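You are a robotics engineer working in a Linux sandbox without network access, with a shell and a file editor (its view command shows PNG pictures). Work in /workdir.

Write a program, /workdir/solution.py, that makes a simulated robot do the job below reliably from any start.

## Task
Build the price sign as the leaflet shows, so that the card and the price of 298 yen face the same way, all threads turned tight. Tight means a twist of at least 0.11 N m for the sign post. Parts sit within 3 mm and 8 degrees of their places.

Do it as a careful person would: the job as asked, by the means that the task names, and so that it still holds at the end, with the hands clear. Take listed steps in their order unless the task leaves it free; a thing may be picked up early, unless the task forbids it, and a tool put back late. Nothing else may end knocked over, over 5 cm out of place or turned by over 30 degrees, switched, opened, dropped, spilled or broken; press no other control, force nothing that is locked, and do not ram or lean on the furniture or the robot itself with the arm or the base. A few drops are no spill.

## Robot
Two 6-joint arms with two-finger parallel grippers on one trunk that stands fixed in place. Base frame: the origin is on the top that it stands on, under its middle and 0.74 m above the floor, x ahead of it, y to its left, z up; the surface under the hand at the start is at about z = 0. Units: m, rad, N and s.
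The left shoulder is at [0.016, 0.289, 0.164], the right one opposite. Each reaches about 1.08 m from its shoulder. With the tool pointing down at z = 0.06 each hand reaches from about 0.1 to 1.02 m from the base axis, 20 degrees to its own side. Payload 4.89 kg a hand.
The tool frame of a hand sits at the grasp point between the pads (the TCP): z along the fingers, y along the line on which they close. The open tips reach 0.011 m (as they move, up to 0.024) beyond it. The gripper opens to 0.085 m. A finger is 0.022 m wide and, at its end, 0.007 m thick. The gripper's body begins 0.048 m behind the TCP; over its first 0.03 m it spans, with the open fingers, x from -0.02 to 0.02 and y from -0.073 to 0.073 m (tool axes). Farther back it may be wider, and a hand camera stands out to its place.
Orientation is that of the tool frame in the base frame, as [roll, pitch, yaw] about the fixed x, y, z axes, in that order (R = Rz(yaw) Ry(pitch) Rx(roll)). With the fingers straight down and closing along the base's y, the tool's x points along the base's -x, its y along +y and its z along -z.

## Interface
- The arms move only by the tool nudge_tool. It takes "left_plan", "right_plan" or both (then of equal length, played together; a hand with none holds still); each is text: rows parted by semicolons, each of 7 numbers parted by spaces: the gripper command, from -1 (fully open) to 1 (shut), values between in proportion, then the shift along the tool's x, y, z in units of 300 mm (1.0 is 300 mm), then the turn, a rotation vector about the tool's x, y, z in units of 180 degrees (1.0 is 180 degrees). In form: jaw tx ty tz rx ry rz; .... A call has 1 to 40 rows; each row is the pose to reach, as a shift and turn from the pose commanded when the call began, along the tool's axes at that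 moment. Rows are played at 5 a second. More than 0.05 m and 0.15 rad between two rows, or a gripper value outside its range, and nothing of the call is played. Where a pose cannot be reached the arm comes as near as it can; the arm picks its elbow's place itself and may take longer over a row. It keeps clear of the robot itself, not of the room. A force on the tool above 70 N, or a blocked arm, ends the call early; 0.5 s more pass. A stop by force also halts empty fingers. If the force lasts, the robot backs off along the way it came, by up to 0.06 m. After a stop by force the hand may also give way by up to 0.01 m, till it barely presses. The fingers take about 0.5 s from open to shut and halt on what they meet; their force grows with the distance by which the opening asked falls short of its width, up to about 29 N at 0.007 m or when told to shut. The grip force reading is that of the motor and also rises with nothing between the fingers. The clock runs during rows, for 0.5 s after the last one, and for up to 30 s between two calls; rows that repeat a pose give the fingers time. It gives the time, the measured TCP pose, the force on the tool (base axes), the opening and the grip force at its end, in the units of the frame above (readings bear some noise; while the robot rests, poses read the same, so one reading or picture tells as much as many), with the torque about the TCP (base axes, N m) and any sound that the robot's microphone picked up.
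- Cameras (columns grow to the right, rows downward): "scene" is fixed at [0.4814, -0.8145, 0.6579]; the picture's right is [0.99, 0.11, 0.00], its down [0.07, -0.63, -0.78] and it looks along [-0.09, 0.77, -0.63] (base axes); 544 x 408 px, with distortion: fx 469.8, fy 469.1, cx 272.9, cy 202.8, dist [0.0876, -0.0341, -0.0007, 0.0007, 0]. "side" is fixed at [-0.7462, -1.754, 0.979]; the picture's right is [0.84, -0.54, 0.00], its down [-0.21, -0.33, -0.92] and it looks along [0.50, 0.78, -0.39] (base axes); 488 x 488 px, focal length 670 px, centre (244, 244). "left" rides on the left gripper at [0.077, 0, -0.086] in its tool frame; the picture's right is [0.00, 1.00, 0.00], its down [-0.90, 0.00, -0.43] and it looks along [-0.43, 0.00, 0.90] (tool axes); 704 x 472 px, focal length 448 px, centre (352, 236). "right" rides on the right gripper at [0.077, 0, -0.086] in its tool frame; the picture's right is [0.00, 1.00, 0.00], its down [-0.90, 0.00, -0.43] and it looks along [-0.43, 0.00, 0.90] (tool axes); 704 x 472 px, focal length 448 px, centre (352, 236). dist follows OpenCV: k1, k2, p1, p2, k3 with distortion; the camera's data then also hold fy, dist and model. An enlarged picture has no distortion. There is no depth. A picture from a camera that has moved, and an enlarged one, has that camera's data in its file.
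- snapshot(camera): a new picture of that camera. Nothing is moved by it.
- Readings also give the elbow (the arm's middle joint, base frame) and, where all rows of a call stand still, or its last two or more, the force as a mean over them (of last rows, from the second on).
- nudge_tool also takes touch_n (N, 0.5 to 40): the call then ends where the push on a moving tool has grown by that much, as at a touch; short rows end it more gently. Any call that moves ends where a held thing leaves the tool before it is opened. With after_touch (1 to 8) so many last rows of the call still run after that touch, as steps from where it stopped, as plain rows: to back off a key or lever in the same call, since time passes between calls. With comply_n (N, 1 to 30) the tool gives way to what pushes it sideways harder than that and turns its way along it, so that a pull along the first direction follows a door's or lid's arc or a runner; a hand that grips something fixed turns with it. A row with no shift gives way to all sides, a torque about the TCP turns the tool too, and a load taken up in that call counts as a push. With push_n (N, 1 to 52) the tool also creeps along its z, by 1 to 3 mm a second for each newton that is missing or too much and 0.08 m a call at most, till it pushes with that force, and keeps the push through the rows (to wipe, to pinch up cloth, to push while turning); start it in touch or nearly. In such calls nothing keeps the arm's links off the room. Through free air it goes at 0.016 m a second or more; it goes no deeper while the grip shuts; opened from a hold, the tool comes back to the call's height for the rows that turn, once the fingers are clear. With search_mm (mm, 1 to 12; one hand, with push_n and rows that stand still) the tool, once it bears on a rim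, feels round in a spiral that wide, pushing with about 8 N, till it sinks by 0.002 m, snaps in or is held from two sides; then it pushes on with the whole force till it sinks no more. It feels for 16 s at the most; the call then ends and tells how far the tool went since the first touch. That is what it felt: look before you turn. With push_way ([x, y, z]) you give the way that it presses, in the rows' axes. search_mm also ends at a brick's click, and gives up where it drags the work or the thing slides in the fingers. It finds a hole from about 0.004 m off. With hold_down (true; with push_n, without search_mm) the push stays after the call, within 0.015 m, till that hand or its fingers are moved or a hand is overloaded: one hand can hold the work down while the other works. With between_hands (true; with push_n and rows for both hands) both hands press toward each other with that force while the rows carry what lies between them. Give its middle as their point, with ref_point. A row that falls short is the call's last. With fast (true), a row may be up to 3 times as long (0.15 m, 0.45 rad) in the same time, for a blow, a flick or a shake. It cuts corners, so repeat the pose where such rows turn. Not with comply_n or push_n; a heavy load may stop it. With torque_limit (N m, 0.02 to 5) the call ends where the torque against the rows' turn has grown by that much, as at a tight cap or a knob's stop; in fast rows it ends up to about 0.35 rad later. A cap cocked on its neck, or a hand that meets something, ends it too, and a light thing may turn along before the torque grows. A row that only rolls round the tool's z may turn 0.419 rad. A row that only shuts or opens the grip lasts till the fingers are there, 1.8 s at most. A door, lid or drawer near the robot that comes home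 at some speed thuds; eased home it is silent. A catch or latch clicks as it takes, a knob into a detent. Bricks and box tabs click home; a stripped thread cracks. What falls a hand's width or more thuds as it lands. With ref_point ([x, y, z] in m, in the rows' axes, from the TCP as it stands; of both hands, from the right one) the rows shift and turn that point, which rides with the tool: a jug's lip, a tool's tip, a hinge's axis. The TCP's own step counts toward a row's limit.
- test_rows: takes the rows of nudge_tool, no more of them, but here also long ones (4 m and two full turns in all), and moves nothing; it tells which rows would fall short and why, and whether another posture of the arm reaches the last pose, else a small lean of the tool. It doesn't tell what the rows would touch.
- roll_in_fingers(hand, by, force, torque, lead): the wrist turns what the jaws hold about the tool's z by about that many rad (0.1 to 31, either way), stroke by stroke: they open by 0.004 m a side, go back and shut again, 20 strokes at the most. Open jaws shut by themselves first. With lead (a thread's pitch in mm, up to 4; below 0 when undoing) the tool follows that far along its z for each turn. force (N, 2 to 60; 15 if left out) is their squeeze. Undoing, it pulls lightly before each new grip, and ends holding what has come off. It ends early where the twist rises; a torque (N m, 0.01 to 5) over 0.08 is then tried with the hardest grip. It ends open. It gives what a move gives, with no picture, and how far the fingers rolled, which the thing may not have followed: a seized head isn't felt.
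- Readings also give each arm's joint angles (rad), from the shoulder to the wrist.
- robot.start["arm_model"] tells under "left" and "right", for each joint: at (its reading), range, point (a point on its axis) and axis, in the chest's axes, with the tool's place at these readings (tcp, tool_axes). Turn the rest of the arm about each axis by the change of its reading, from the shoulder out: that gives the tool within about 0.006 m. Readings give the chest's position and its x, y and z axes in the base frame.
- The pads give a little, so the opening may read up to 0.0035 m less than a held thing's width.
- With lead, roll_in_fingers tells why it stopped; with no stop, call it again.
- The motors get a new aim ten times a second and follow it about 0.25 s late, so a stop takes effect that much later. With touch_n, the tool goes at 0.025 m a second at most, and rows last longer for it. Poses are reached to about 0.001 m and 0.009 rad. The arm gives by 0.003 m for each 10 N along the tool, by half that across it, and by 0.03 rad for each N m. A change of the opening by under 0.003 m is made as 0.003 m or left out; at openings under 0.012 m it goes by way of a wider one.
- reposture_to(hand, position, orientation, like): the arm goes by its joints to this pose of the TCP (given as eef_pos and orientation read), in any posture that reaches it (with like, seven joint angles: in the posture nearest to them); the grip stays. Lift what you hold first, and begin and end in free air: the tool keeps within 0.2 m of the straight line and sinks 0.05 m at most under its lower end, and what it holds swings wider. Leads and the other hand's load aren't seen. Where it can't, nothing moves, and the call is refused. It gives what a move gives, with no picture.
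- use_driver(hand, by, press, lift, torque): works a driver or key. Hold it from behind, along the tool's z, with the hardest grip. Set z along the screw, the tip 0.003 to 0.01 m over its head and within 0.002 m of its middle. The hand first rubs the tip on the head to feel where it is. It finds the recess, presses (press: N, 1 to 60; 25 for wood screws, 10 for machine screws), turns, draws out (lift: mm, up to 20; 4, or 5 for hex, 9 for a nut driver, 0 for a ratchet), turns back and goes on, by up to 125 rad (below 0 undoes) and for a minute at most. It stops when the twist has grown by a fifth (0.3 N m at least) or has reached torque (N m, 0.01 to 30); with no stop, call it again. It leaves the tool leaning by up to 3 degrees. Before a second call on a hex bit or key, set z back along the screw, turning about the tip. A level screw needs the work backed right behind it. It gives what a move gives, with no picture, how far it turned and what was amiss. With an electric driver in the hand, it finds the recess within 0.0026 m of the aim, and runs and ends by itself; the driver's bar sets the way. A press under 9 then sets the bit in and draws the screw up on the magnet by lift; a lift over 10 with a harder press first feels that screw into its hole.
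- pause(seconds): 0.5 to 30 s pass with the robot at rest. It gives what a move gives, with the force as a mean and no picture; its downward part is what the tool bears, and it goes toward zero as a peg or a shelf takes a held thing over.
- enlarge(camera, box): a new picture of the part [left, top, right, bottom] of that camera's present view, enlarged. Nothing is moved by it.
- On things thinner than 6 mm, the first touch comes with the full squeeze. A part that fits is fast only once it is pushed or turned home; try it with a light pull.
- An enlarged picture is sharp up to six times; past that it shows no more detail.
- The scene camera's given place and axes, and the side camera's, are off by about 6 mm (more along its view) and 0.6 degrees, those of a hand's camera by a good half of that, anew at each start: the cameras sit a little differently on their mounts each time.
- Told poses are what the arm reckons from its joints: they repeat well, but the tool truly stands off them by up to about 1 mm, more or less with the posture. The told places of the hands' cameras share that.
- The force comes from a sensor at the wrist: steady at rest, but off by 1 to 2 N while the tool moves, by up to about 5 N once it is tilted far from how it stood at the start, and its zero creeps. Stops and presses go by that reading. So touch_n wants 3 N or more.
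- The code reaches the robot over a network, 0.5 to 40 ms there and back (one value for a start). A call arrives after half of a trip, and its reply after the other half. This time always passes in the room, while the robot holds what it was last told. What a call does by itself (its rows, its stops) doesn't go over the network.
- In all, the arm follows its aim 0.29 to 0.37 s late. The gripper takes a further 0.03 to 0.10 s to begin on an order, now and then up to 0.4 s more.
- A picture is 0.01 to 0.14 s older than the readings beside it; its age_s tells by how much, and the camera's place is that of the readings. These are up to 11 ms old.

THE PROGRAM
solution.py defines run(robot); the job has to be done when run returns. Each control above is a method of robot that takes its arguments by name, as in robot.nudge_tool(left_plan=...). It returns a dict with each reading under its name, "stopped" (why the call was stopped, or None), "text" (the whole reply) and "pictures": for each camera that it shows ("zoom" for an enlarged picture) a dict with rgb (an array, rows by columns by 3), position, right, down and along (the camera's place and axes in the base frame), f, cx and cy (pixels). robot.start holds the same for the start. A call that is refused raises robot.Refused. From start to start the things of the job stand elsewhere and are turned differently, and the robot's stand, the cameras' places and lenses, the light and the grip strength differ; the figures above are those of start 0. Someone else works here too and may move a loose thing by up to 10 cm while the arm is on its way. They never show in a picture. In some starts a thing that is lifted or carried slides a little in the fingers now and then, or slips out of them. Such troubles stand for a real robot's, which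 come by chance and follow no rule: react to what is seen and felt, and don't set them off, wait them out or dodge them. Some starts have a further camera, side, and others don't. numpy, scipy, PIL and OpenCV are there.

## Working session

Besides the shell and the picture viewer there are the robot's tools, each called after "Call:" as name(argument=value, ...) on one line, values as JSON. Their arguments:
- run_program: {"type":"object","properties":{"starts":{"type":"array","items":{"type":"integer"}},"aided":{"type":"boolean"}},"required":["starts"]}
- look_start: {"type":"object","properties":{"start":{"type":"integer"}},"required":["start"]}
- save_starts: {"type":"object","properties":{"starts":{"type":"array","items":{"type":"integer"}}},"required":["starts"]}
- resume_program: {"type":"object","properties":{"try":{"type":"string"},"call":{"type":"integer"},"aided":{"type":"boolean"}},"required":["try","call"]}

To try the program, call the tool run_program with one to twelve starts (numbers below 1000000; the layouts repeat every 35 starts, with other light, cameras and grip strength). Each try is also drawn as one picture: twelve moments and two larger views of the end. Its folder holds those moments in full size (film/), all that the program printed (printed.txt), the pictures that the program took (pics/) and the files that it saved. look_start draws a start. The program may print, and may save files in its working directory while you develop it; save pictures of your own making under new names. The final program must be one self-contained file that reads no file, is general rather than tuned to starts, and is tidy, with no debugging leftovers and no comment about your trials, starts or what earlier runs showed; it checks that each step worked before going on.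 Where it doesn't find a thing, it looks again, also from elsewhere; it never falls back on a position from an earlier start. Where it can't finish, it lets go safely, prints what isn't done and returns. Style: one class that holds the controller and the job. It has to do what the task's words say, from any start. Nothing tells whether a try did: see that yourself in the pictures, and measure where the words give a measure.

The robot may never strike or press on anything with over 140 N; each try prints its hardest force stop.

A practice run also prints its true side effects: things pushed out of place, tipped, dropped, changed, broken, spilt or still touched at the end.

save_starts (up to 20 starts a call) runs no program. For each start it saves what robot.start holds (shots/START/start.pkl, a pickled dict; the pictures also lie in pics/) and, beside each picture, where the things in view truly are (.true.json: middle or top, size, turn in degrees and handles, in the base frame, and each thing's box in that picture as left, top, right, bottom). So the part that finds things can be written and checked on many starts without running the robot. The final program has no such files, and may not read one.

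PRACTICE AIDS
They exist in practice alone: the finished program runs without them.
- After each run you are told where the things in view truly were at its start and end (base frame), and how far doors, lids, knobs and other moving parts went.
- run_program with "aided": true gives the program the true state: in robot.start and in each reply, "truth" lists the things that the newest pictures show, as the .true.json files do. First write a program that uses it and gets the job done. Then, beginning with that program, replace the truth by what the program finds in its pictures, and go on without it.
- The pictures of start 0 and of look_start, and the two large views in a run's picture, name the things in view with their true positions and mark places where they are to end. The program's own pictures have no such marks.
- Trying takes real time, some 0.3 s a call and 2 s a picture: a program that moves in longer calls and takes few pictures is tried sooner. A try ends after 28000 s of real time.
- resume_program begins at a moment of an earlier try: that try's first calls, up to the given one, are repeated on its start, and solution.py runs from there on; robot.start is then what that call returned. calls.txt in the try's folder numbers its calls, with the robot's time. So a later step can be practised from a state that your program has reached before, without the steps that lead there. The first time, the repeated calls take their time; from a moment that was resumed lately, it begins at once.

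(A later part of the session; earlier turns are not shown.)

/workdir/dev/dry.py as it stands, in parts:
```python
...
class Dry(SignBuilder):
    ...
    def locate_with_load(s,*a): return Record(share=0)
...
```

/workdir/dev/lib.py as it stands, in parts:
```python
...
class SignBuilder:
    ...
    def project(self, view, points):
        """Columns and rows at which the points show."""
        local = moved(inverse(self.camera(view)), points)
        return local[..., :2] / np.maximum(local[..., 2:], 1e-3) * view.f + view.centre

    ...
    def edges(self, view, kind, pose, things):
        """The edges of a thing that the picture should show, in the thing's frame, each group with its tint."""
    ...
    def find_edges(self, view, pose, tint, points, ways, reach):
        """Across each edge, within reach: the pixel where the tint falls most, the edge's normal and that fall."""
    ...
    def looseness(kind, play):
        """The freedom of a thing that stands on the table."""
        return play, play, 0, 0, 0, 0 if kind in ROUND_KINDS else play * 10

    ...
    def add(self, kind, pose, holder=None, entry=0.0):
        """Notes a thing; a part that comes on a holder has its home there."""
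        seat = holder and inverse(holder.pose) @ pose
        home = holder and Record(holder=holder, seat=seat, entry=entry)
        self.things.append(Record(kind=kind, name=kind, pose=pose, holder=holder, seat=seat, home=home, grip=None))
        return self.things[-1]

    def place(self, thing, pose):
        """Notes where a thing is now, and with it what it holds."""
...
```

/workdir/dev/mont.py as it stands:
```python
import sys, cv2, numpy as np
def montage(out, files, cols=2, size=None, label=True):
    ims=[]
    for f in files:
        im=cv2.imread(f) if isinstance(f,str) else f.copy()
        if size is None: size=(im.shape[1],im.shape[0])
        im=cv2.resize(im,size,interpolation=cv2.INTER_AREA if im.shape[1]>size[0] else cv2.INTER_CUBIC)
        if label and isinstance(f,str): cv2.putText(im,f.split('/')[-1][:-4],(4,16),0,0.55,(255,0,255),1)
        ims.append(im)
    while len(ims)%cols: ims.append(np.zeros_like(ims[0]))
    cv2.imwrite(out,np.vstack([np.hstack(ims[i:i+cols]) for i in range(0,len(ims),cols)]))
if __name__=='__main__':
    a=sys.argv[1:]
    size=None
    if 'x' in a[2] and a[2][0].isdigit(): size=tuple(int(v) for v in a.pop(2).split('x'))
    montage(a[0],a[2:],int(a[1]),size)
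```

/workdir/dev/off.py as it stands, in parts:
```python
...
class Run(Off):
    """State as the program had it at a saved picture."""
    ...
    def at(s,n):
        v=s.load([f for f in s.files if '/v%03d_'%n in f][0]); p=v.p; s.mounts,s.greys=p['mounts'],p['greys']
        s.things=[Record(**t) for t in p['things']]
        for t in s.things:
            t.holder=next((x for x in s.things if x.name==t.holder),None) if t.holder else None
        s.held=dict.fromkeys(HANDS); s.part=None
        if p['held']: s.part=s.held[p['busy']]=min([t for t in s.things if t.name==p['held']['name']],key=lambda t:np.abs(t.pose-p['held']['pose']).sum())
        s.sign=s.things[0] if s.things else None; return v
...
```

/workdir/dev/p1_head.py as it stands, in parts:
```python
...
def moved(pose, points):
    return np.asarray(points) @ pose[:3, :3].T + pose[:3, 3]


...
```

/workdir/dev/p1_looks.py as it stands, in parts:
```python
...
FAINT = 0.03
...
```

View /workdir/dev/m1.png

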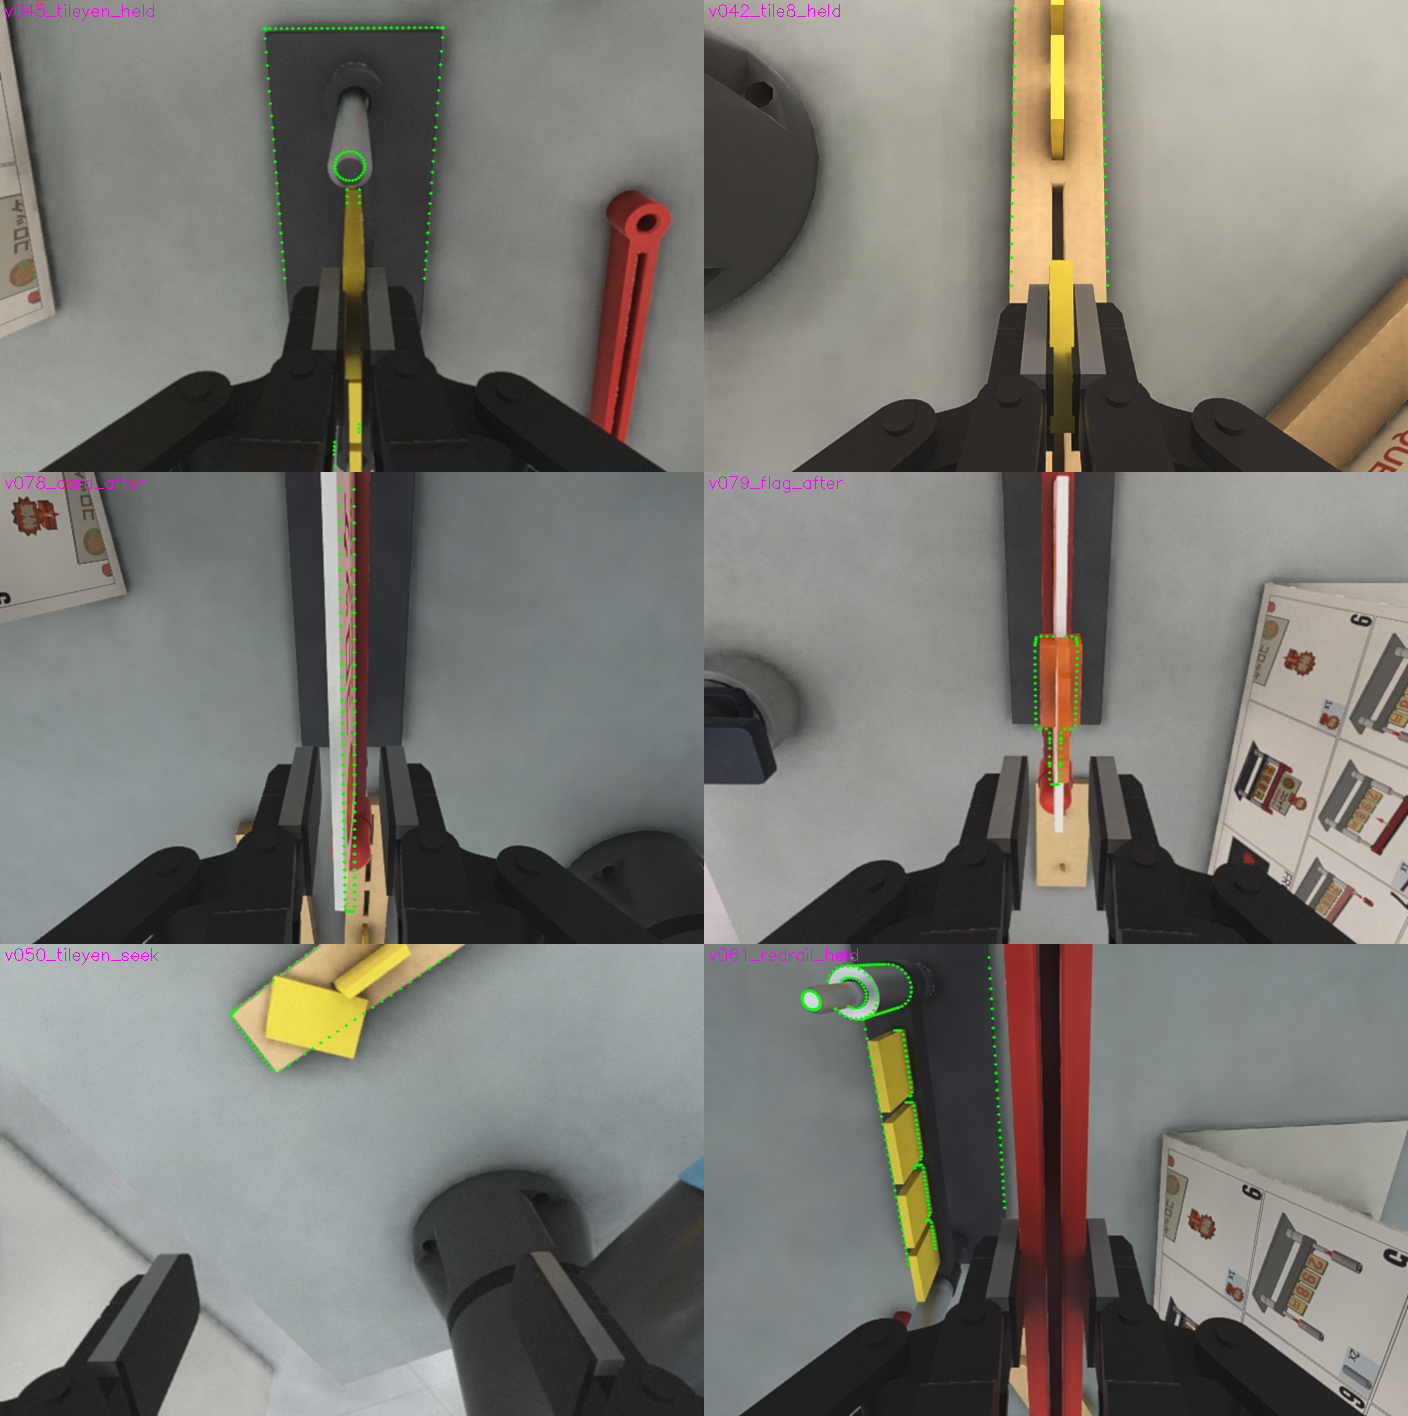

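```bash
cd /workdir/dev; for s in 4 11 21; do echo "== $s"; awk '/grasp tile/{b=""} /  load/{b=b" | "$1"s "$5" "$6" "$7" "$8" T"$10$11" "$12" "$14} /left the tool/{ if(b!="") print b; b=""}' ../runs/023_start$s/log.txt | tail -1; done; echo; grep -h -E "  load|  side" ../runs/023*/log.txt ../runs/021*/log.txt | awk '{z=$7; gsub(/]/,"",z); d=$8; gsub(/deg/,"",d); if (z<-3||d>3||d<-3) print}' | cut -c1-110; for s in 4 11 21; do grep -h SOUND ../runs/023_start$s/log.txt | cut -c1-120; done; grep -n -E "^(25[0-2]|24[6-9])\b" ../runs/023_start4/calls.txt | cut -c1-160
```

```text
== 4
 | 546s 1.00/18 [0.2 0.2] 0.0deg T[-0.10.5 0.2] 0 | 551s 1.00/20 [0.1 0.8] 0.0deg T[0.50.6 -1.3] 0 | 585s 1.00/18 [0.2 -0.0] 0.0deg T[-0.4-0.2 0.0] 0 | 618s 1.00/18 [-0.3 -3.5] -0.0deg T[-1.00.7 0.6] 2 | 647s 1.00/16 [-0.4 -2.7] -0.0deg T[-2.10.1 1.5] 4 | 679s 0.78/18 [-0.0 4.0] -0.0deg T[-4.50.3 -6.5] 7 | 713s 0.78/18 [0.0 0.0] 0.0deg T[-4.7-0.3 -6.8] 7 | 742s 0.78/18 [-0.1 -1.0] -0.0deg T[-3.8-0.0 -6.1] 7 | 774s 0.78/18 [-0.0 -0.0] -0.0deg T[-4.8-0.3 -6.8] 7
== 11
 | 714s 0.86/14 [0.0 -6.6] 0.0deg T[0.30.3 -4.1] 0 | 720s 1.00/14 [-0.4 -5.2] -0.0deg T[0.6-0.3 0.7] 0 | 755s 1.00/14 [-0.1 0.5] -0.0deg T[-0.00.4 0.2] 0 | 791s 1.00/14 [-0.1 0.3] -0.0deg T[0.7-0.2 0.5] 0 | 826s 1.00/14 [-0.1 -1.5] -0.0deg T[-0.9-0.3 1.1] 3 | 861s 1.00/14 [-0.1 -1.4] -0.0deg T[-0.9-0.1 1.1] 3 | 896s 1.00/12 [-0.1 -3.8] -0.0deg T[-2.70.1 1.6] 6
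== 21
 | 610s 0.97/46 [0.0 -14.0] -0.0deg T[-1.6-0.6 -2.0] 0 | 641s 0.93/46 [-0.1 -0.9] 0.0deg T[-1.7-0.7 -1.7] 0 | 671s 0.91/46 [0.1 0.1] -0.0deg T[-1.7-0.3 -2.8] 0 | 701s 0.93/46 [0.1 -0.1] -0.0deg T[-1.2-0.2 -2.4] 0 | 730s 0.91/46 [0.0 -4.7] 0.0deg T[-1.6-0.1 -1.6] 0 | 757s 0.93/48 [-0.0 -5.1] 0.0deg T[-2.4-0.0 -0.9] 0 | 779s 0.93/48 [-0.1 -0.1] 0.0deg T[-2.00.5 -0.7] 0 | 800s 0.95/48 [-0.1 -0.1] 0.0deg T[-2.00.1 -0.8] 0 | 822s 0.93/48 [-0.1 -4.6] 0.0deg T[-1.90.8 -1.6] 1

104 c42 v20   load 1.00/52 [-1.0 -0.6] 0.5deg true-est [0.7 -0.4 0.2] tilt 0
248 c89 v24   load 1.00/52 [-0.6 -0.2] 0.3deg true-est [0.1 0.1 0.4] tilt 0
131 c56 v24   load 1.00/52 [-0.5 -0.1] 0.3deg true-est [1.2 -0.7 0.2] tilt 0
372 c168 v28   load 1.00/52 [-0.3 -0.1] 0.2deg true-est [1.1 -1.0 0.7] tilt 0
542 c221 v33   side 0.64/211 [-0.3 0.2] -0.1deg true-est [0.9 -0.1 -0.3] tilt 0
720 c299 v52   load 1.00/14 [-0.4 -5.2] -0.0deg true-est [0.6 -0.3 0.7] tilt 0
755 c307 v54   load 1.00/14 [-0.1 0.5] -0.0deg true-est [-0.0 0.4 0.2] tilt 0
791 c316 v56   load 1.00/14 [-0.1 0.3] -0.0deg true-est [0.7 -0.2 0.5] tilt 0
826 c324 v58   load 1.00/14 [-0.1 -1.5] -0.0deg true-est [-0.9 -0.3 1.1] tilt 3
861 c332 v60   load 1.00/14 [-0.1 -1.4] -0.0deg true-est [-0.9 -0.1 1.1] tilt 3
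896 c340 v62   load 1.00/12 [-0.1 -3.8] -0.0deg true-est [-2.7 0.1 1.6] tilt 6
96 c42 v20   load 1.00/52 [-1.0 -0.3] 0.5deg true-est [0.3 0.2 0.6] tilt 0
499 c195 v31   load 0.91/135 [0.4 -0.3] -0.8deg true-est [0.5 -0.5 0.7] tilt 0
512 c198 v32   side 0.78/213 [-0.6 -0.3] -0.2deg true-est [1.4 -0.0 0.7] tilt 0
560 c216 v36   load 0.88/48 [0.1 -0.0] -0.0deg true-est [0.2 0.0 -0.2] tilt 0
593 c233 v40   load 0.93/48 [0.1 -0.4] -0.0deg true-est [0.1 -0.0 0.3] tilt 0
671 c267 v48   load 0.95/46 [0.1 -0.3] -0.1deg true-est [0.4 -0.2 0.4] tilt 0
714 c286 v52   load 1.00/48 [-0.3 0.5] -0.0deg true-est [-0.1 0.8 -1.0] tilt 0
751 c303 v56   load 0.90/52 [-0.2 0.6] -0.0deg true-est [0.2 0.4 -0.9] tilt 0
783 c319 v60   load 0.99/97 [0.0 -1.1] -0.1deg true-est [0.0 -0.8 0.8] tilt 0
795 c322 v61   side 0.84/183 [0.8 -0.9] 0.1deg true-est [-0.9 -0.1 0.6] tilt 0
911 c377 v74   side 0.88/70 [-0.9 0.8] -0.1deg true-est [0.3 -0.7 -1.1] tilt 0
957 c395 v78   load 0.93/45 [-0.0 -0.3] 0.0deg true-est [0.6 -0.1 0.6] tilt 0
96 c42 v20   load 1.00/52 [-0.7 -0.2] 0.3deg true-est [0.4 0.1 0.7] tilt 0
259 c95 v24   load 1.00/52 [-0.8 -0.1] 0.4deg true-est [0.3 -0.6 0.3] tilt 0
406 c136 v28   load 0.87/131 [-0.4 -0.2] 0.9deg true-est [-0.1 0.4 0.3] tilt 0
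419 c140 v29   side 0.63/210 [1.2 -0.1] -0.0deg true-est [-0.5 0.1 -0.1] tilt 0
478 c161 v33   load 0.96/48 [0.0 0.0] -0.1deg true-est [0.0 -0.2 0.2] tilt 0
526 c179 v37   load 0.88/48 [0.0 -0.5] -0.0deg true-est [0.6 0.1 0.2] tilt 0
565 c196 v41   load 0.97/46 [0.1 0.0] -0.0deg true-est [-0.3 0.2 0.1] tilt 0
610 c215 v45   load 0.97/46 [0.0 -14.0] -0.0deg true-est [-1.6 -0.6 -2.0] tilt 0
641 c223 v47   load 0.93/46 [-0.1 -0.9] 0.0deg true-est [-1.7 -0.7 -1.7] tilt 0
671 c231 v49   load 0.91/46 [0.1 0.1] -0.0deg true-est [-1.7 -0.3 -2.8] tilt 0
701 c239 v51   load 0.93/46 [0.1 -0.1] -0.0deg true-est [-1.2 -0.2 -2.4] tilt 0
779 c259 v57   load 0.93/48 [-0.1 -0.1] 0.0deg true-est [-2.0 0.5 -0.7] tilt 0
800 c265 v59   load 0.95/48 [-0.1 -0.1] 0.0deg true-est [-2.0 0.1 -0.8] tilt 0
98 c42 v20   load 1.00/52 [-0.9 -0.4] 0.4deg true-est [0.9 -0.3 0.6] tilt 0
253 c89 v24   load 1.00/52 [-0.8 -0.2] 0.4deg true-est [0.8 0.1 0.6] tilt 0
408 c138 v28   load 0.93/126 [-0.2 -0.8] 0.2deg true-est [0.4 -0.1 1.0] tilt 0
419 c142 v29   side 0.81/209 [-0.5 -0.3] -0.1deg true-est [1.2 0.3 0.2] tilt 0
493 c176 v37   load 0.98/48 [-0.1 -0.1] 0.0deg true-est [0.3 0.1 0.1] tilt 0
532 c193 v41   load 0.86/48 [0.1 0.1] -0.0deg true-est [0.0 0.5 0.2] tilt 0
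566 c209 v45   load 0.92/47 [0.1 -0.0] -0.0deg true-est [0.0 -0.1 0.1] tilt 0
642 c244 v53   load 0.97/52 [0.1 -0.3] -0.0deg true-est [0.6 -0.8 0.1] tilt 0
680 c261 v57   load 0.88/113 [-0.4 -1.5] 1.4deg true-est [-0.7 0.1 1.5] tilt 0
726 c278 v61   load 0.89/105 [-0.0 -2.8] 0.1deg true-est [1.5 0.9 3.1] tilt 0
736 c282 v62   side 0.88/183 [1.0 0.0] -0.5deg true-est [1.3 0.5 0.1] tilt 0
805 c305 v67   load 0.97/32 [0.1 0.1] -0.0deg true-est [0.4 0.4 0.4] tilt 0
930 c366 v83   load 0.88/32 [-0.0 -0.2] 0.0deg true-est [0.7 0.5 0.7] tilt 0
96 c42 v20   load 1.00/52 [-0.5 -0.2] 0.3deg true-est [0.3 0.1 0.3] tilt 0
258 c94 v24   load 1.00/52 [-0.8 -0.2] 0.4deg true-est [0.7 0.2 -0.2] tilt 0
417 c142 v29   side 0.86/209 [-0.6 -0.9] 0.2deg true-est [1.1 0.3 0.7] tilt 0
458 c160 v33   load 0.96/48 [-0.1 -0.1] 0.0deg true-est [0.1 -0.2 0.2] tilt 0
490 c177 v37   load 1.00/48 [-0.1 -0.1] 0.0deg true-est [0.3 0.2 -0.0] tilt 0
551 c209 v45   load 1.00/20 [-0.1 -0.1] -0.0deg true-est [-0.2 0.3 0.2] tilt 0
557 c211 v46   load 1.00/22 [-0.1 0.2] -0.0deg true-est [0.1 -0.4 0.4] tilt 0
586 c226 v49   load 1.00/48 [-0.1 -0.4] 0.0deg true-est [0.3 -0.4 1.0] tilt 0
624 c244 v53   load 0.97/48 [-0.1 0.0] -0.0deg true-est [0.1 0.5 0.1] tilt 0
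692 c277 v61   load 0.99/96 [-0.1 -2.0] 0.3deg true-est [-0.1 0.2 1.6] tilt 0
701 c280 v62   side 0.83/182 [-0.2 -0.9] 0.1deg true-est [0.5 0.3 1.1] tilt 0
778 c316 v70   load 0.88/17 [-0.1 -0.1] 0.0deg true-est [0.2 0.1 0.3] tilt 0
878 c356 v79   load 0.90/40 [0.1 -0.2] -0.0deg true-est [-0.3 0.0 0.5] tilt 0
101 c42 v20   load 1.00/52 [-0.9 -0.3] 0.4deg true-est [0.1 -0.4 -0.0] tilt 0
314 c136 v24   load 1.00/52 [-1.1 -0.3] 0.5deg true-est [0.7 0.9 0.3] tilt 0
518 c231 v28   load 0.94/124 [-0.8 -2.6] 2.0deg true-est [1.5 0.2 2.0] tilt 0
550 c246 v32   load 0.91/132 [0.4 -0.2] -1.0deg true-est [-0.1 -0.3 0.8] tilt 0
561 c250 v33   side 0.83/209 [0.3 -0.8] 0.0deg true-est [0.4 0.1 0.4] tilt 0
606 c268 v37   load 0.81/49 [-0.0 -0.6] -0.0deg true-est [0.5 -0.4 0.3] tilt 0
642 c285 v41   load 0.86/48 [-0.1 -0.1] 0.0deg true-est [-0.1 0.1 -0.3] tilt 0
682 c302 v45   load 0.84/55 [0.0 -0.4] -0.0deg true-est [0.2 0.2 0.4] tilt 0
100 c42 v20   load 1.00/52 [-1.0 -0.4] 0.5deg true-est [0.8 -0.3 0.8] tilt 0
265 c90 v24   load 1.00/52 [-0.5 -0.1] 0.3deg true-est [-0.5 0.3 0.7] tilt 0
420 c134 v29   side 0.73/211 [-0.1 -0.5] 0.1deg true-est [-0.6 -0.4 0.8] tilt 0
463 c152 v33   load 0.98/46 [-0.0 -0.1] 0.0deg true-est [-0.2 -0.4 0.0] tilt 0
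494 c169 v37   load 0.98/48 [0.1 -0.7] -0.0deg true-est [0.7 0.3 0.3] tilt 0
524 c185 v41   load 1.00/40 [-0.0 -0.0] 0.0deg true-est [0.1 -0.3 0.1] tilt 0
558 c203 v45   load 1.00/21 [-0.2 -0.3] -0.0deg true-est [-0.7 0.1 0.4] tilt 0
597 c220 v49   side 0.97/45 [2.4 -8.1] -2.2deg true-est [-1.6 0.2 -0.4] tilt 4
639 c237 v52   load 0.98/42 [0.0 -0.6] 0.0deg true-est [-0.3 0.1 0.5] tilt 0
713 c271 v60   load 0.78/52 [0.1 0.2] -0.0deg true-est [0.2 -0.1 0.3] tilt 0
747 c287 v64   load 0.98/100 [-0.3 -2.7] 1.1deg true-est [0.7 0.3 2.8] tilt 0
759 c291 v65   side 0.95/185 [0.2 -1.1] 0.0deg true-est [0.7 0.1 1.3] tilt 0
838 c327 v73   load 1.00/40 [-0.0 0.5] -0.0deg true-est [-0.0 0.3 0.2] tilt 0
272 c105 v24   load 1.00/52 [-1.4 -0.3] 0.6deg true-est [-0.4 0.0 0.6] tilt 0
459 c175 v28   load 0.89/133 [-0.4 -0.2] 0.8deg true-est [0.5 0.7 -0.1] tilt 0
472 c178 v29   side 0.86/206 [-0.4 -0.0] 0.1deg true-est [0.5 0.7 -0.3] tilt 0
524 c197 v33   load 0.93/48 [-0.0 0.4] -0.0deg true-est [-0.0 -0.9 -0.3] tilt 0
561 c214 v37   load 0.88/48 [-0.0 -0.1] 0.0deg true-est [-0.7 -0.8 -0.3] tilt 0
597 c230 v41   load 0.96/50 [0.1 0.2] -0.0deg true-est [0.6 -0.5 -0.3] tilt 0
634 c247 v45   load 0.91/45 [-0.1 -0.1] 0.0deg true-est [-0.8 -0.7 -0.4] tilt 0
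664 c263 v49   load 0.79/52 [-0.1 -0.1] 0.0deg true-est [-1.0 -0.6 -0.6] tilt 0
734 c295 v57   load 0.98/100 [-0.2 -2.4] 0.6deg true-est [-1.6 -0.5 1.9] tilt 1
759 c301 v59   load 0.97/100 [0.5 -3.0] -0.2deg true-est [-1.7 -1.2 1.8] tilt 0
770 c304 v60   side 0.85/183 [-1.2 -2.7] -0.1deg true-est [0.7 -1.0 0.9] tilt 0
842 c338 v68   load 1.00/32 [0.1 0.2] -0.0deg true-est [-1.0 0.0 -0.0] tilt 0
934 c380 v77   load 0.68/44 [0.0 4.6] -0.0deg true-est [-1.5 -0.5 -10.2] tilt 1
961 c387 v78   load 0.84/33 [-0.0 -10.3] 0.0deg true-est [-1.0 -0.1 0.6] tilt 0
103 c42 v20   load 1.00/52 [-1.3 -0.1] 0.6deg true-est [0.0 -0.4 0.7] tilt 0
250 c92 v24   load 1.00/52 [-1.3 -0.1] 0.6deg true-est [0.5 -0.2 0.8] tilt 0
417 c145 v28   load 0.86/125 [-0.2 -0.3] -0.1deg true-est [0.1 0.2 0.6] tilt 0
432 c149 v29   side 0.85/213 [0.4 -1.2] -0.1deg true-est [-0.3 0.1 0.9] tilt 0
482 c167 v33   load 1.00/46 [-0.1 -0.3] -0.0deg true-est [-0.1 -0.0 -0.2] tilt 1
515 c184 v37   load 0.95/49 [0.1 -21.4] -0.0deg true-est [0.3 0.6 -3.6] tilt 0
585 c209 v44   load 1.00/18 [0.2 -0.0] 0.0deg true-est [-0.4 -0.2 0.0] tilt 0
618 c215 v46   load 1.00/18 [-0.3 -3.5] -0.0deg true-est [-1.0 0.7 0.6] tilt 2
647 c222 v48   load 1.00/16 [-0.4 -2.7] -0.0deg true-est [-2.1 0.1 1.5] tilt 4
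679 c230 v50   load 0.78/18 [-0.0 4.0] -0.0deg true-est [-4.5 0.3 -6.5] tilt 7
742 c243 v54   load 0.78/18 [-0.1 -1.0] -0.0deg true-est [-3.8 -0.0 -6.1] tilt 7
774 c251 v56   load 0.78/18 [-0.0 -0.0] -0.0deg true-est [-4.8 -0.3 -6.8] tilt 7
245 c92 v24   load 1.00/52 [-1.1 -0.3] 0.5deg true-est [0.4 0.5 0.3] tilt 0
385 c132 v28   load 0.90/130 [-0.5 -1.5] 1.8deg true-est [1.4 0.2 2.0] tilt 0
398 c135 v29   load 0.87/130 [-0.6 -2.1] 1.4deg true-est [1.8 0.6 2.6] tilt 0
427 c148 v32   load 0.86/141 [-0.3 -1.9] 1.3deg true-est [-0.4 -0.2 1.8] tilt 0
440 c151 v33   side 0.82/211 [0.5 -0.7] 0.1deg true-est [-0.1 -0.3 0.4] tilt 0
487 c168 v37   load 0.91/48 [0.1 -0.2] -0.0deg true-est [-0.7 -0.1 -0.0] tilt 0
519 c185 v41   load 0.94/48 [0.1 0.1] -0.0deg true-est [-0.2 -0.2 0.0] tilt 0
556 c202 v45   load 0.92/46 [0.1 -0.3] -0.0deg true-est [-0.2 -0.2 0.6] tilt 0
591 c219 v49   load 0.91/46 [0.0 0.2] -0.0deg true-est [-0.5 0.4 -0.3] tilt 0
668 c254 v57   load 0.84/52 [0.0 0.1] -0.0deg true-est [0.1 0.2 0.1] tilt 0
700 c271 v61   load 0.89/106 [-0.3 -2.8] 1.2deg true-est [2.6 -0.3 3.2] tilt 0
738 c282 v64   side 0.87/182 [1.3 -0.8] 0.1deg true-est [1.0 0.0 1.1] tilt 0
807 c316 v72   load 0.97/33 [0.1 0.0] -0.0deg true-est [-0.5 -0.2 0.6] tilt 0
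102 c42 v20   load 1.00/52 [-0.9 -0.3] 0.4deg true-est [-0.1 -0.3 -0.2] tilt 0
390 c122 v28   load 0.79/187 [6.0 -2.6] -18.9deg true-est [-4.0 -0.2 0.8] tilt 19
402 c125 v29   side 0.89/198 [-3.1 0.5] -0.4deg true-est [-1.1 0.4 0.4] tilt 1
413 c128 v30   load 0.85/173 [-0.2 -1.6] 0.5deg true-est [-0.8 0.4 2.0] tilt 0
420 c130 v31   load 0.91/187 [-0.1 -1.4] 0.4deg true-est [-1.4 1.0 2.4] tilt 0
473 c149 v35   load 0.92/142 [-0.4 -0.7] 0.5deg true-est [-0.4 0.6 0.6] tilt 0
493 c151 v36   load 0.89/142 [-0.4 -0.7] 0.5deg true-est [-0.4 0.6 0.6] tilt 0
512 c153 v37   load 0.92/142 [-0.4 -0.7] 0.6deg true-est [-0.4 0.6 0.6] tilt 0
530 c155 v38   load 0.88/142 [-0.4 -0.8] 0.7deg true-est [-0.4 0.5 0.7] tilt 0
548 c157 v39   load 0.91/141 [-0.5 -0.7] 0.6deg true-est [-0.4 0.6 0.6] tilt 0
95 c42 v20   load 1.00/52 [-0.5 -0.2] 0.3deg true-est [0.3 0.0 0.3] tilt 0
247 c89 v24   load 1.00/52 [-1.0 -0.5] 0.5deg true-est [0.4 0.2 1.1] tilt 0
394 c132 v28   load 0.90/130 [0.1 -1.5] -0.3deg true-est [0.4 -0.0 2.0] tilt 0
408 c137 v29   side 0.75/209 [0.4 -0.5] -0.2deg true-est [0.3 -0.1 0.4] tilt 0
450 c154 v33   load 1.00/48 [-0.1 -0.2] 0.0deg true-est [0.4 0.3 -0.1] tilt 0
515 c188 v41   load 1.00/50 [-0.1 -0.2] 0.0deg true-est [0.5 -0.3 0.3] tilt 0
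540 c204 v45   load 1.00/20 [0.1 -0.3] 0.0deg true-est [0.1 -0.2 0.5] tilt 0
546 c206 v46   load 1.00/20 [0.0 -0.4] 0.0deg true-est [0.2 0.2 0.1] tilt 0
249 c94 v24   load 1.00/52 [-0.9 -2.4] 0.4deg true-est [0.7 -0.1 -0.3] tilt 0
420 c152 v28   load 0.89/124 [-0.1 -0.7] 0.3deg true-est [0.3 0.5 0.6] tilt 0
433 c155 v29   side 0.87/211 [0.6 -1.0] 0.0deg true-est [-0.6 -0.1 0.6] tilt 0
484 c174 v33   load 0.98/44 [-0.1 -0.2] -0.0deg true-est [-0.1 0.2 -0.4] tilt 0
515 c191 v37   load 0.98/48 [0.1 -0.0] -0.1deg true-est [-0.2 0.2 0.0] tilt 0
548 c208 v42   load 1.00/18 [0.1 -0.2] 0.0deg true-est [-0.1 -0.2 0.2] tilt 0
572 c221 v45   load 0.98/48 [-0.1 -0.2] 0.0deg true-est [-0.3 -0.2 0.5] tilt 0
609 c238 v49   load 1.00/46 [-0.0 -0.3] 0.0deg true-est [-0.4 0.2 -0.4] tilt 0
820 c331 v84   load 0.62/50 [-0.0 0.3] -0.0deg true-est [0.1 -1.0 -0.9] tilt 0
829 c334 v85   load 0.59/50 [-0.0 0.3] -0.0deg true-est [0.2 -1.0 -0.0] tilt 0
836 c336 v86   load 0.46/48 [-0.0 0.2] -0.0deg true-est [-0.2 0.3 -0.3] tilt 0
886 c360 v94   load 0.60/48 [-0.0 0.3] -0.0deg true-est [0.4 -0.4 0.2] tilt 0
894 c363 v95   load 0.57/48 [-0.0 0.3] -0.0deg true-est [0.5 -0.4 0.2] tilt 0
900 c365 v96   load 0.52/48 [-0.1 0.3] -0.0deg true-est [0.1 -0.2 -0.1] tilt 0
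940 c382 v101   load 0.64/48 [-0.1 0.4] -0.0deg true-est [0.6 -0.8 -0.5] tilt 0
948 c385 v102   load 0.64/48 [-0.1 0.4] -0.0deg true-est [0.1 0.0 -0.6] tilt 0
956 c387 v103   load 0.41/48 [-0.1 0.3] -0.0deg true-est [0.5 0.1 -0.7] tilt 0
995 c404 v108   load 0.62/48 [-0.1 0.4] -0.0deg true-est [0.3 -0.1 -0.3] tilt 0
1003 c407 v109   load 0.60/48 [-0.1 0.5] -0.0deg true-est [0.4 -0.1 -0.4] tilt 0
1010 c409 v110   load 0.47/50 [-0.1 0.4] -0.0deg true-est [0.3 0.2 -0.5] tilt 0
92 c42 v20   load 0.98/52 [-0.7 -0.6] 0.4deg true-est [0.9 -0.6 0.3] tilt 0
240 c84 v24   load 1.00/52 [-0.4 -0.2] 0.2deg true-est [1.3 0.4 0.7] tilt 0
400 c137 v28   load 0.80/167 [0.3 -1.8] -1.2deg true-est [-2.0 0.1 1.3] tilt 0
408 c139 v29   load 0.83/174 [0.7 -2.4] -1.5deg true-est [-1.8 0.0 2.5] tilt 0
436 c152 v32   load 0.87/138 [-0.0 -1.6] 0.1deg true-est [-1.1 -0.3 1.2] tilt 0
446 c155 v33   side 0.88/212 [-0.0 -0.7] -0.1deg true-est [-0.5 -0.0 0.6] tilt 0
490 c172 v37   load 0.96/48 [-0.0 -0.1] -0.0deg true-est [-0.4 0.5 0.6] tilt 0
525 c189 v41   load 1.00/48 [0.0 -0.2] 0.0deg true-est [0.8 0.9 -0.0] tilt 0
561 c206 v45   load 1.00/46 [-0.1 -0.1] 0.0deg true-est [-0.8 0.5 0.1] tilt 0
612 c225 v49   load 1.00/46 [-0.0 0.0] -0.0deg true-est [0.5 0.3 0.6] tilt 0
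653 c243 v53   load 0.84/48 [0.2 -0.4] -0.0deg true-est [0.9 0.1 -0.3] tilt 0
690 c260 v57   load 0.85/50 [0.2 -0.0] 0.0deg true-est [2.1 -0.4 0.1] tilt 0
723 c276 v61   load 0.99/100 [0.4 -1.6] -0.5deg true-est [1.5 0.7 1.4] tilt 0
746 c283 v63   load 0.99/102 [-0.2 -2.5] 0.7deg true-est [1.9 0.3 2.6] tilt 0
769 c289 v65   load 1.00/102 [-0.1 -2.4] 0.4deg true-est [1.6 0.1 2.7] tilt 0
778 c292 v66   side 0.92/184 [0.1 -1.3] 0.1deg true-est [0.9 0.7 1.4] tilt 0
843 c325 v74   load 1.00/32 [0.1 0.1] -0.0deg true-est [1.4 0.3 0.1] tilt 0
878 c344 v79   side 0.92/64 [-2.1 0.9] -0.1deg true-est [1.9 0.7 -0.9] tilt 0
918 c362 v83   load 0.92/32 [0.1 0.0] -0.0deg true-est [-0.2 -0.7 0.6] tilt 0
777 c252 v56   SOUND {'heard': 'thud'}
97 c41 v19   SOUND {'heard': 'thud'}
903 c341 v62   SOUND {'heard': 'thud, thud'}
904 c342 v62   SOUND {'heard': 'thud, thud'}
828 c272 v61   SOUND {'heard': 'thud'}
246:246 757.9 s nudge_tool
247:247 757.9 s snapshot
248:248 764.5 s nudge_tool
249:249 765.6 s nudge_tool
250:250 773.5 s nudge_tool
251:251 773.5 s snapshot
252:252 776.6 s nudge_tool
```

```bash
cd /workdir/dev; cat > t21.py <<'E'
from off import *
from collections import defaultdict
R=defaultdict(lambda:defaultdict(list))
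for d in sorted(glob.glob('/workdir/runs/023_*')):
    r=Run(d); seen=set()
    for f in r.files:
        tag=f.split('/')[-1][5:-4]
        if not tag.endswith(('held','after','side')) or tag in seen: continue
        seen.add(tag); v=r.at(int(f.split('/')[-1][1:4]))
        fit=r.locate_with_load([v],r.sign,r.looseness('foot',0.002),0.005)
        if fit.worst<0.5: continue
        r.place(r.sign,fit.pose)
        for t in r.things:
            if t is r.sign or t.holder is r.sign and t.kind not in ('card','flag'):
                for i,(tint,pts,ways) in enumerate(r.edges(v,t.kind,t.pose,[x for x in r.things if x is not t])):
                    if len(pts)>3:
                        px,n,fall,w=r.find_edges(v,t.pose,tint,pts,ways,0.0008); miss=((r.project(v,moved(t.pose,pts))-px)*n).sum(1)
                        R[t.kind,i,tint][d[-2:]].append(((fall>FAINT)&(np.abs(miss)<max(w,1.3))).mean())
for k in sorted(R): print(k,' '.join('%3.0f'%(100*np.mean(x)) for x in R[k].values()))
E
python3 t21.py; grep -h "SEAT card\|SEAT flag" ../runs/023*/log.txt ../runs/021*/log.txt ../runs/018*/log.txt | cut -d' ' -f6- | cut -c1-90; grep -h -B3 "SEAT card" ../runs/023_start{6,33,3,17}/log.txt | grep -v SEAT | cut -d' ' -f6- | cut -c1-80
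```

```text
('black rail', 0, 'dark') 100  89  79  90  96  93  90
('black rail', 1, 'dark')  80  79  88 100  90  95  97 100  76
('black rail', 2, 'dark') 100  90  92  91  97  73  64  93
('black rail', 3, 'dark')  27  30  31  18  24  29  20  25  44  45
('black rail', 4, 'dark')  51  43  64  27  34  56  37  37  70  42
('black rail', 5, 'dark')  59  44  78  32  52  66  50  47  82  46
('black rail', 6, 'dark')  85  45  52  51  44  80  51  38  68  24
('cap', 0, 'red')  91  85  97  79  84  91
('foot', 0, 'dark')  97  98  98  95  98  99  99  97  98  99  98
('foot', 1, 'bright') 100 100 100 100 100 100 100 100 100 100 100
('foot', 2, 'bright') 100  98 100  96  93  93  91  96  82 100 100
('post', 0, 'bright') 100  97  96  94  96 100  96  99 100  89 100
('post', 1, 'bright') 100  82  87  81  80  87  98  88  81  95  87
('red rail', 0, 'red')  66  54  86  63  87  69
('red rail', 1, 'red')  99  59  82  72  91  73
('red rail', 2, 'red') 100 100 100  52  94  83
('red rail', 3, 'dark')  71  41  71  79  49  60
('tile', 0, 'yellow')  91  77  69  78  89  75  70  79  88  80
('tile', 1, 'any')  61  73  56  84  87  70  71  87  62  86
('tube', 0, 'shiny')  99  99 100 100  99 100
('tube', 1, 'dark') 100  97 100  95  90 100
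('tube', 2, 'any')  92  85  95  79  90  90
SEAT card 0.44/84 [0.2 0.1 -0.3] true-est [0.4 1.8 0.0] tilt 2
SEAT flag 0.72/82 [0.0 0.2 0.3] true-est [0.5 1.7 0.5] tilt 3
SEAT card 0.61/88 [-0.7 -0.0 -0.4] true-est [-1.4 1.8 0.0] tilt 3
SEAT flag 0.82/71 [0.6 -0.6 -0.3] true-est [0.1 -1.8 0.5] tilt 3
SEAT card 1.00/82 [0.7 -0.1 1.2] true-est [-1.2 0.4 0.0] tilt 0
SEAT flag 0.79/76 [-0.2 0.1 -0.2] true-est [-0.3 0.5 0.5] tilt 0
SEAT card 0.29/82 [0.0 -0.2 0.2] true-est [0.0 -2.6 0.0] tilt 3
SEAT card 0.95/84 [-0.4 -0.1 0.1] true-est [-0.5 -1.0 0.0] tilt 0
SEAT flag 0.25/87 [-0.5 1.3 -0.4] true-est [-1.4 2.2 0.5] tilt 1
SEAT card 0.26/82 [0.0 -0.1 -0.0] true-est [0.0 1.3 0.0] tilt 3
SEAT card 1.00/82 [-0.5 0.1 1.3] true-est [2.6 0.6 0.0] tilt 0
SEAT flag 0.74/70 [0.3 -0.5 0.5] true-est [-1.3 -0.1 0.5] tilt 0
SEAT card 1.00/84 [-0.9 -0.1 0.5] true-est [-0.1 -0.5 0.0] tilt 0
SEAT flag 0.82/73 [-0.2 -0.0 0.8] true-est [0.4 -0.3 0.5] tilt 0
confirm foot ok 0.73/129 w1.00 doubt [0.3 0.1] [1.2 -0.3] true-est [-0.9 0.3 0.5
side 0.91/63 [0.5 0.8] 0.1deg true-est [-0.3 -0.1 -0.9] tilt 0
lowered 5 left 0.9 
--
confirm foot ok 0.80/129 w1.00 doubt [0.2 0.1] [-0.5 0.1] true-est [1.0 -0.6 0.5
side 0.92/68 [-0.2 1.7] 0.0deg true-est [-0.1 0.5 -1.2] tilt 0
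lowered 5 left 1.8 
--
confirm foot ok 0.69/156 w1.00 doubt [0.2 0.1] [0.4 0.0] true-est [-0.2 0.4 0.5]
side 0.95/68 [0.6 1.2] 0.0deg true-est [-0.2 0.7 -1.3] tilt 0
lowered 5 left 1.2 
--
confirm foot ok 0.93/129 w1.00 doubt [0.3 0.1] [0.6 -0.5] true-est [0.4 -0.2 0.5
side 0.88/70 [-0.9 0.8] -0.1deg true-est [0.3 -0.7 -1.1] tilt 0
lowered 5 left 0.8 
```

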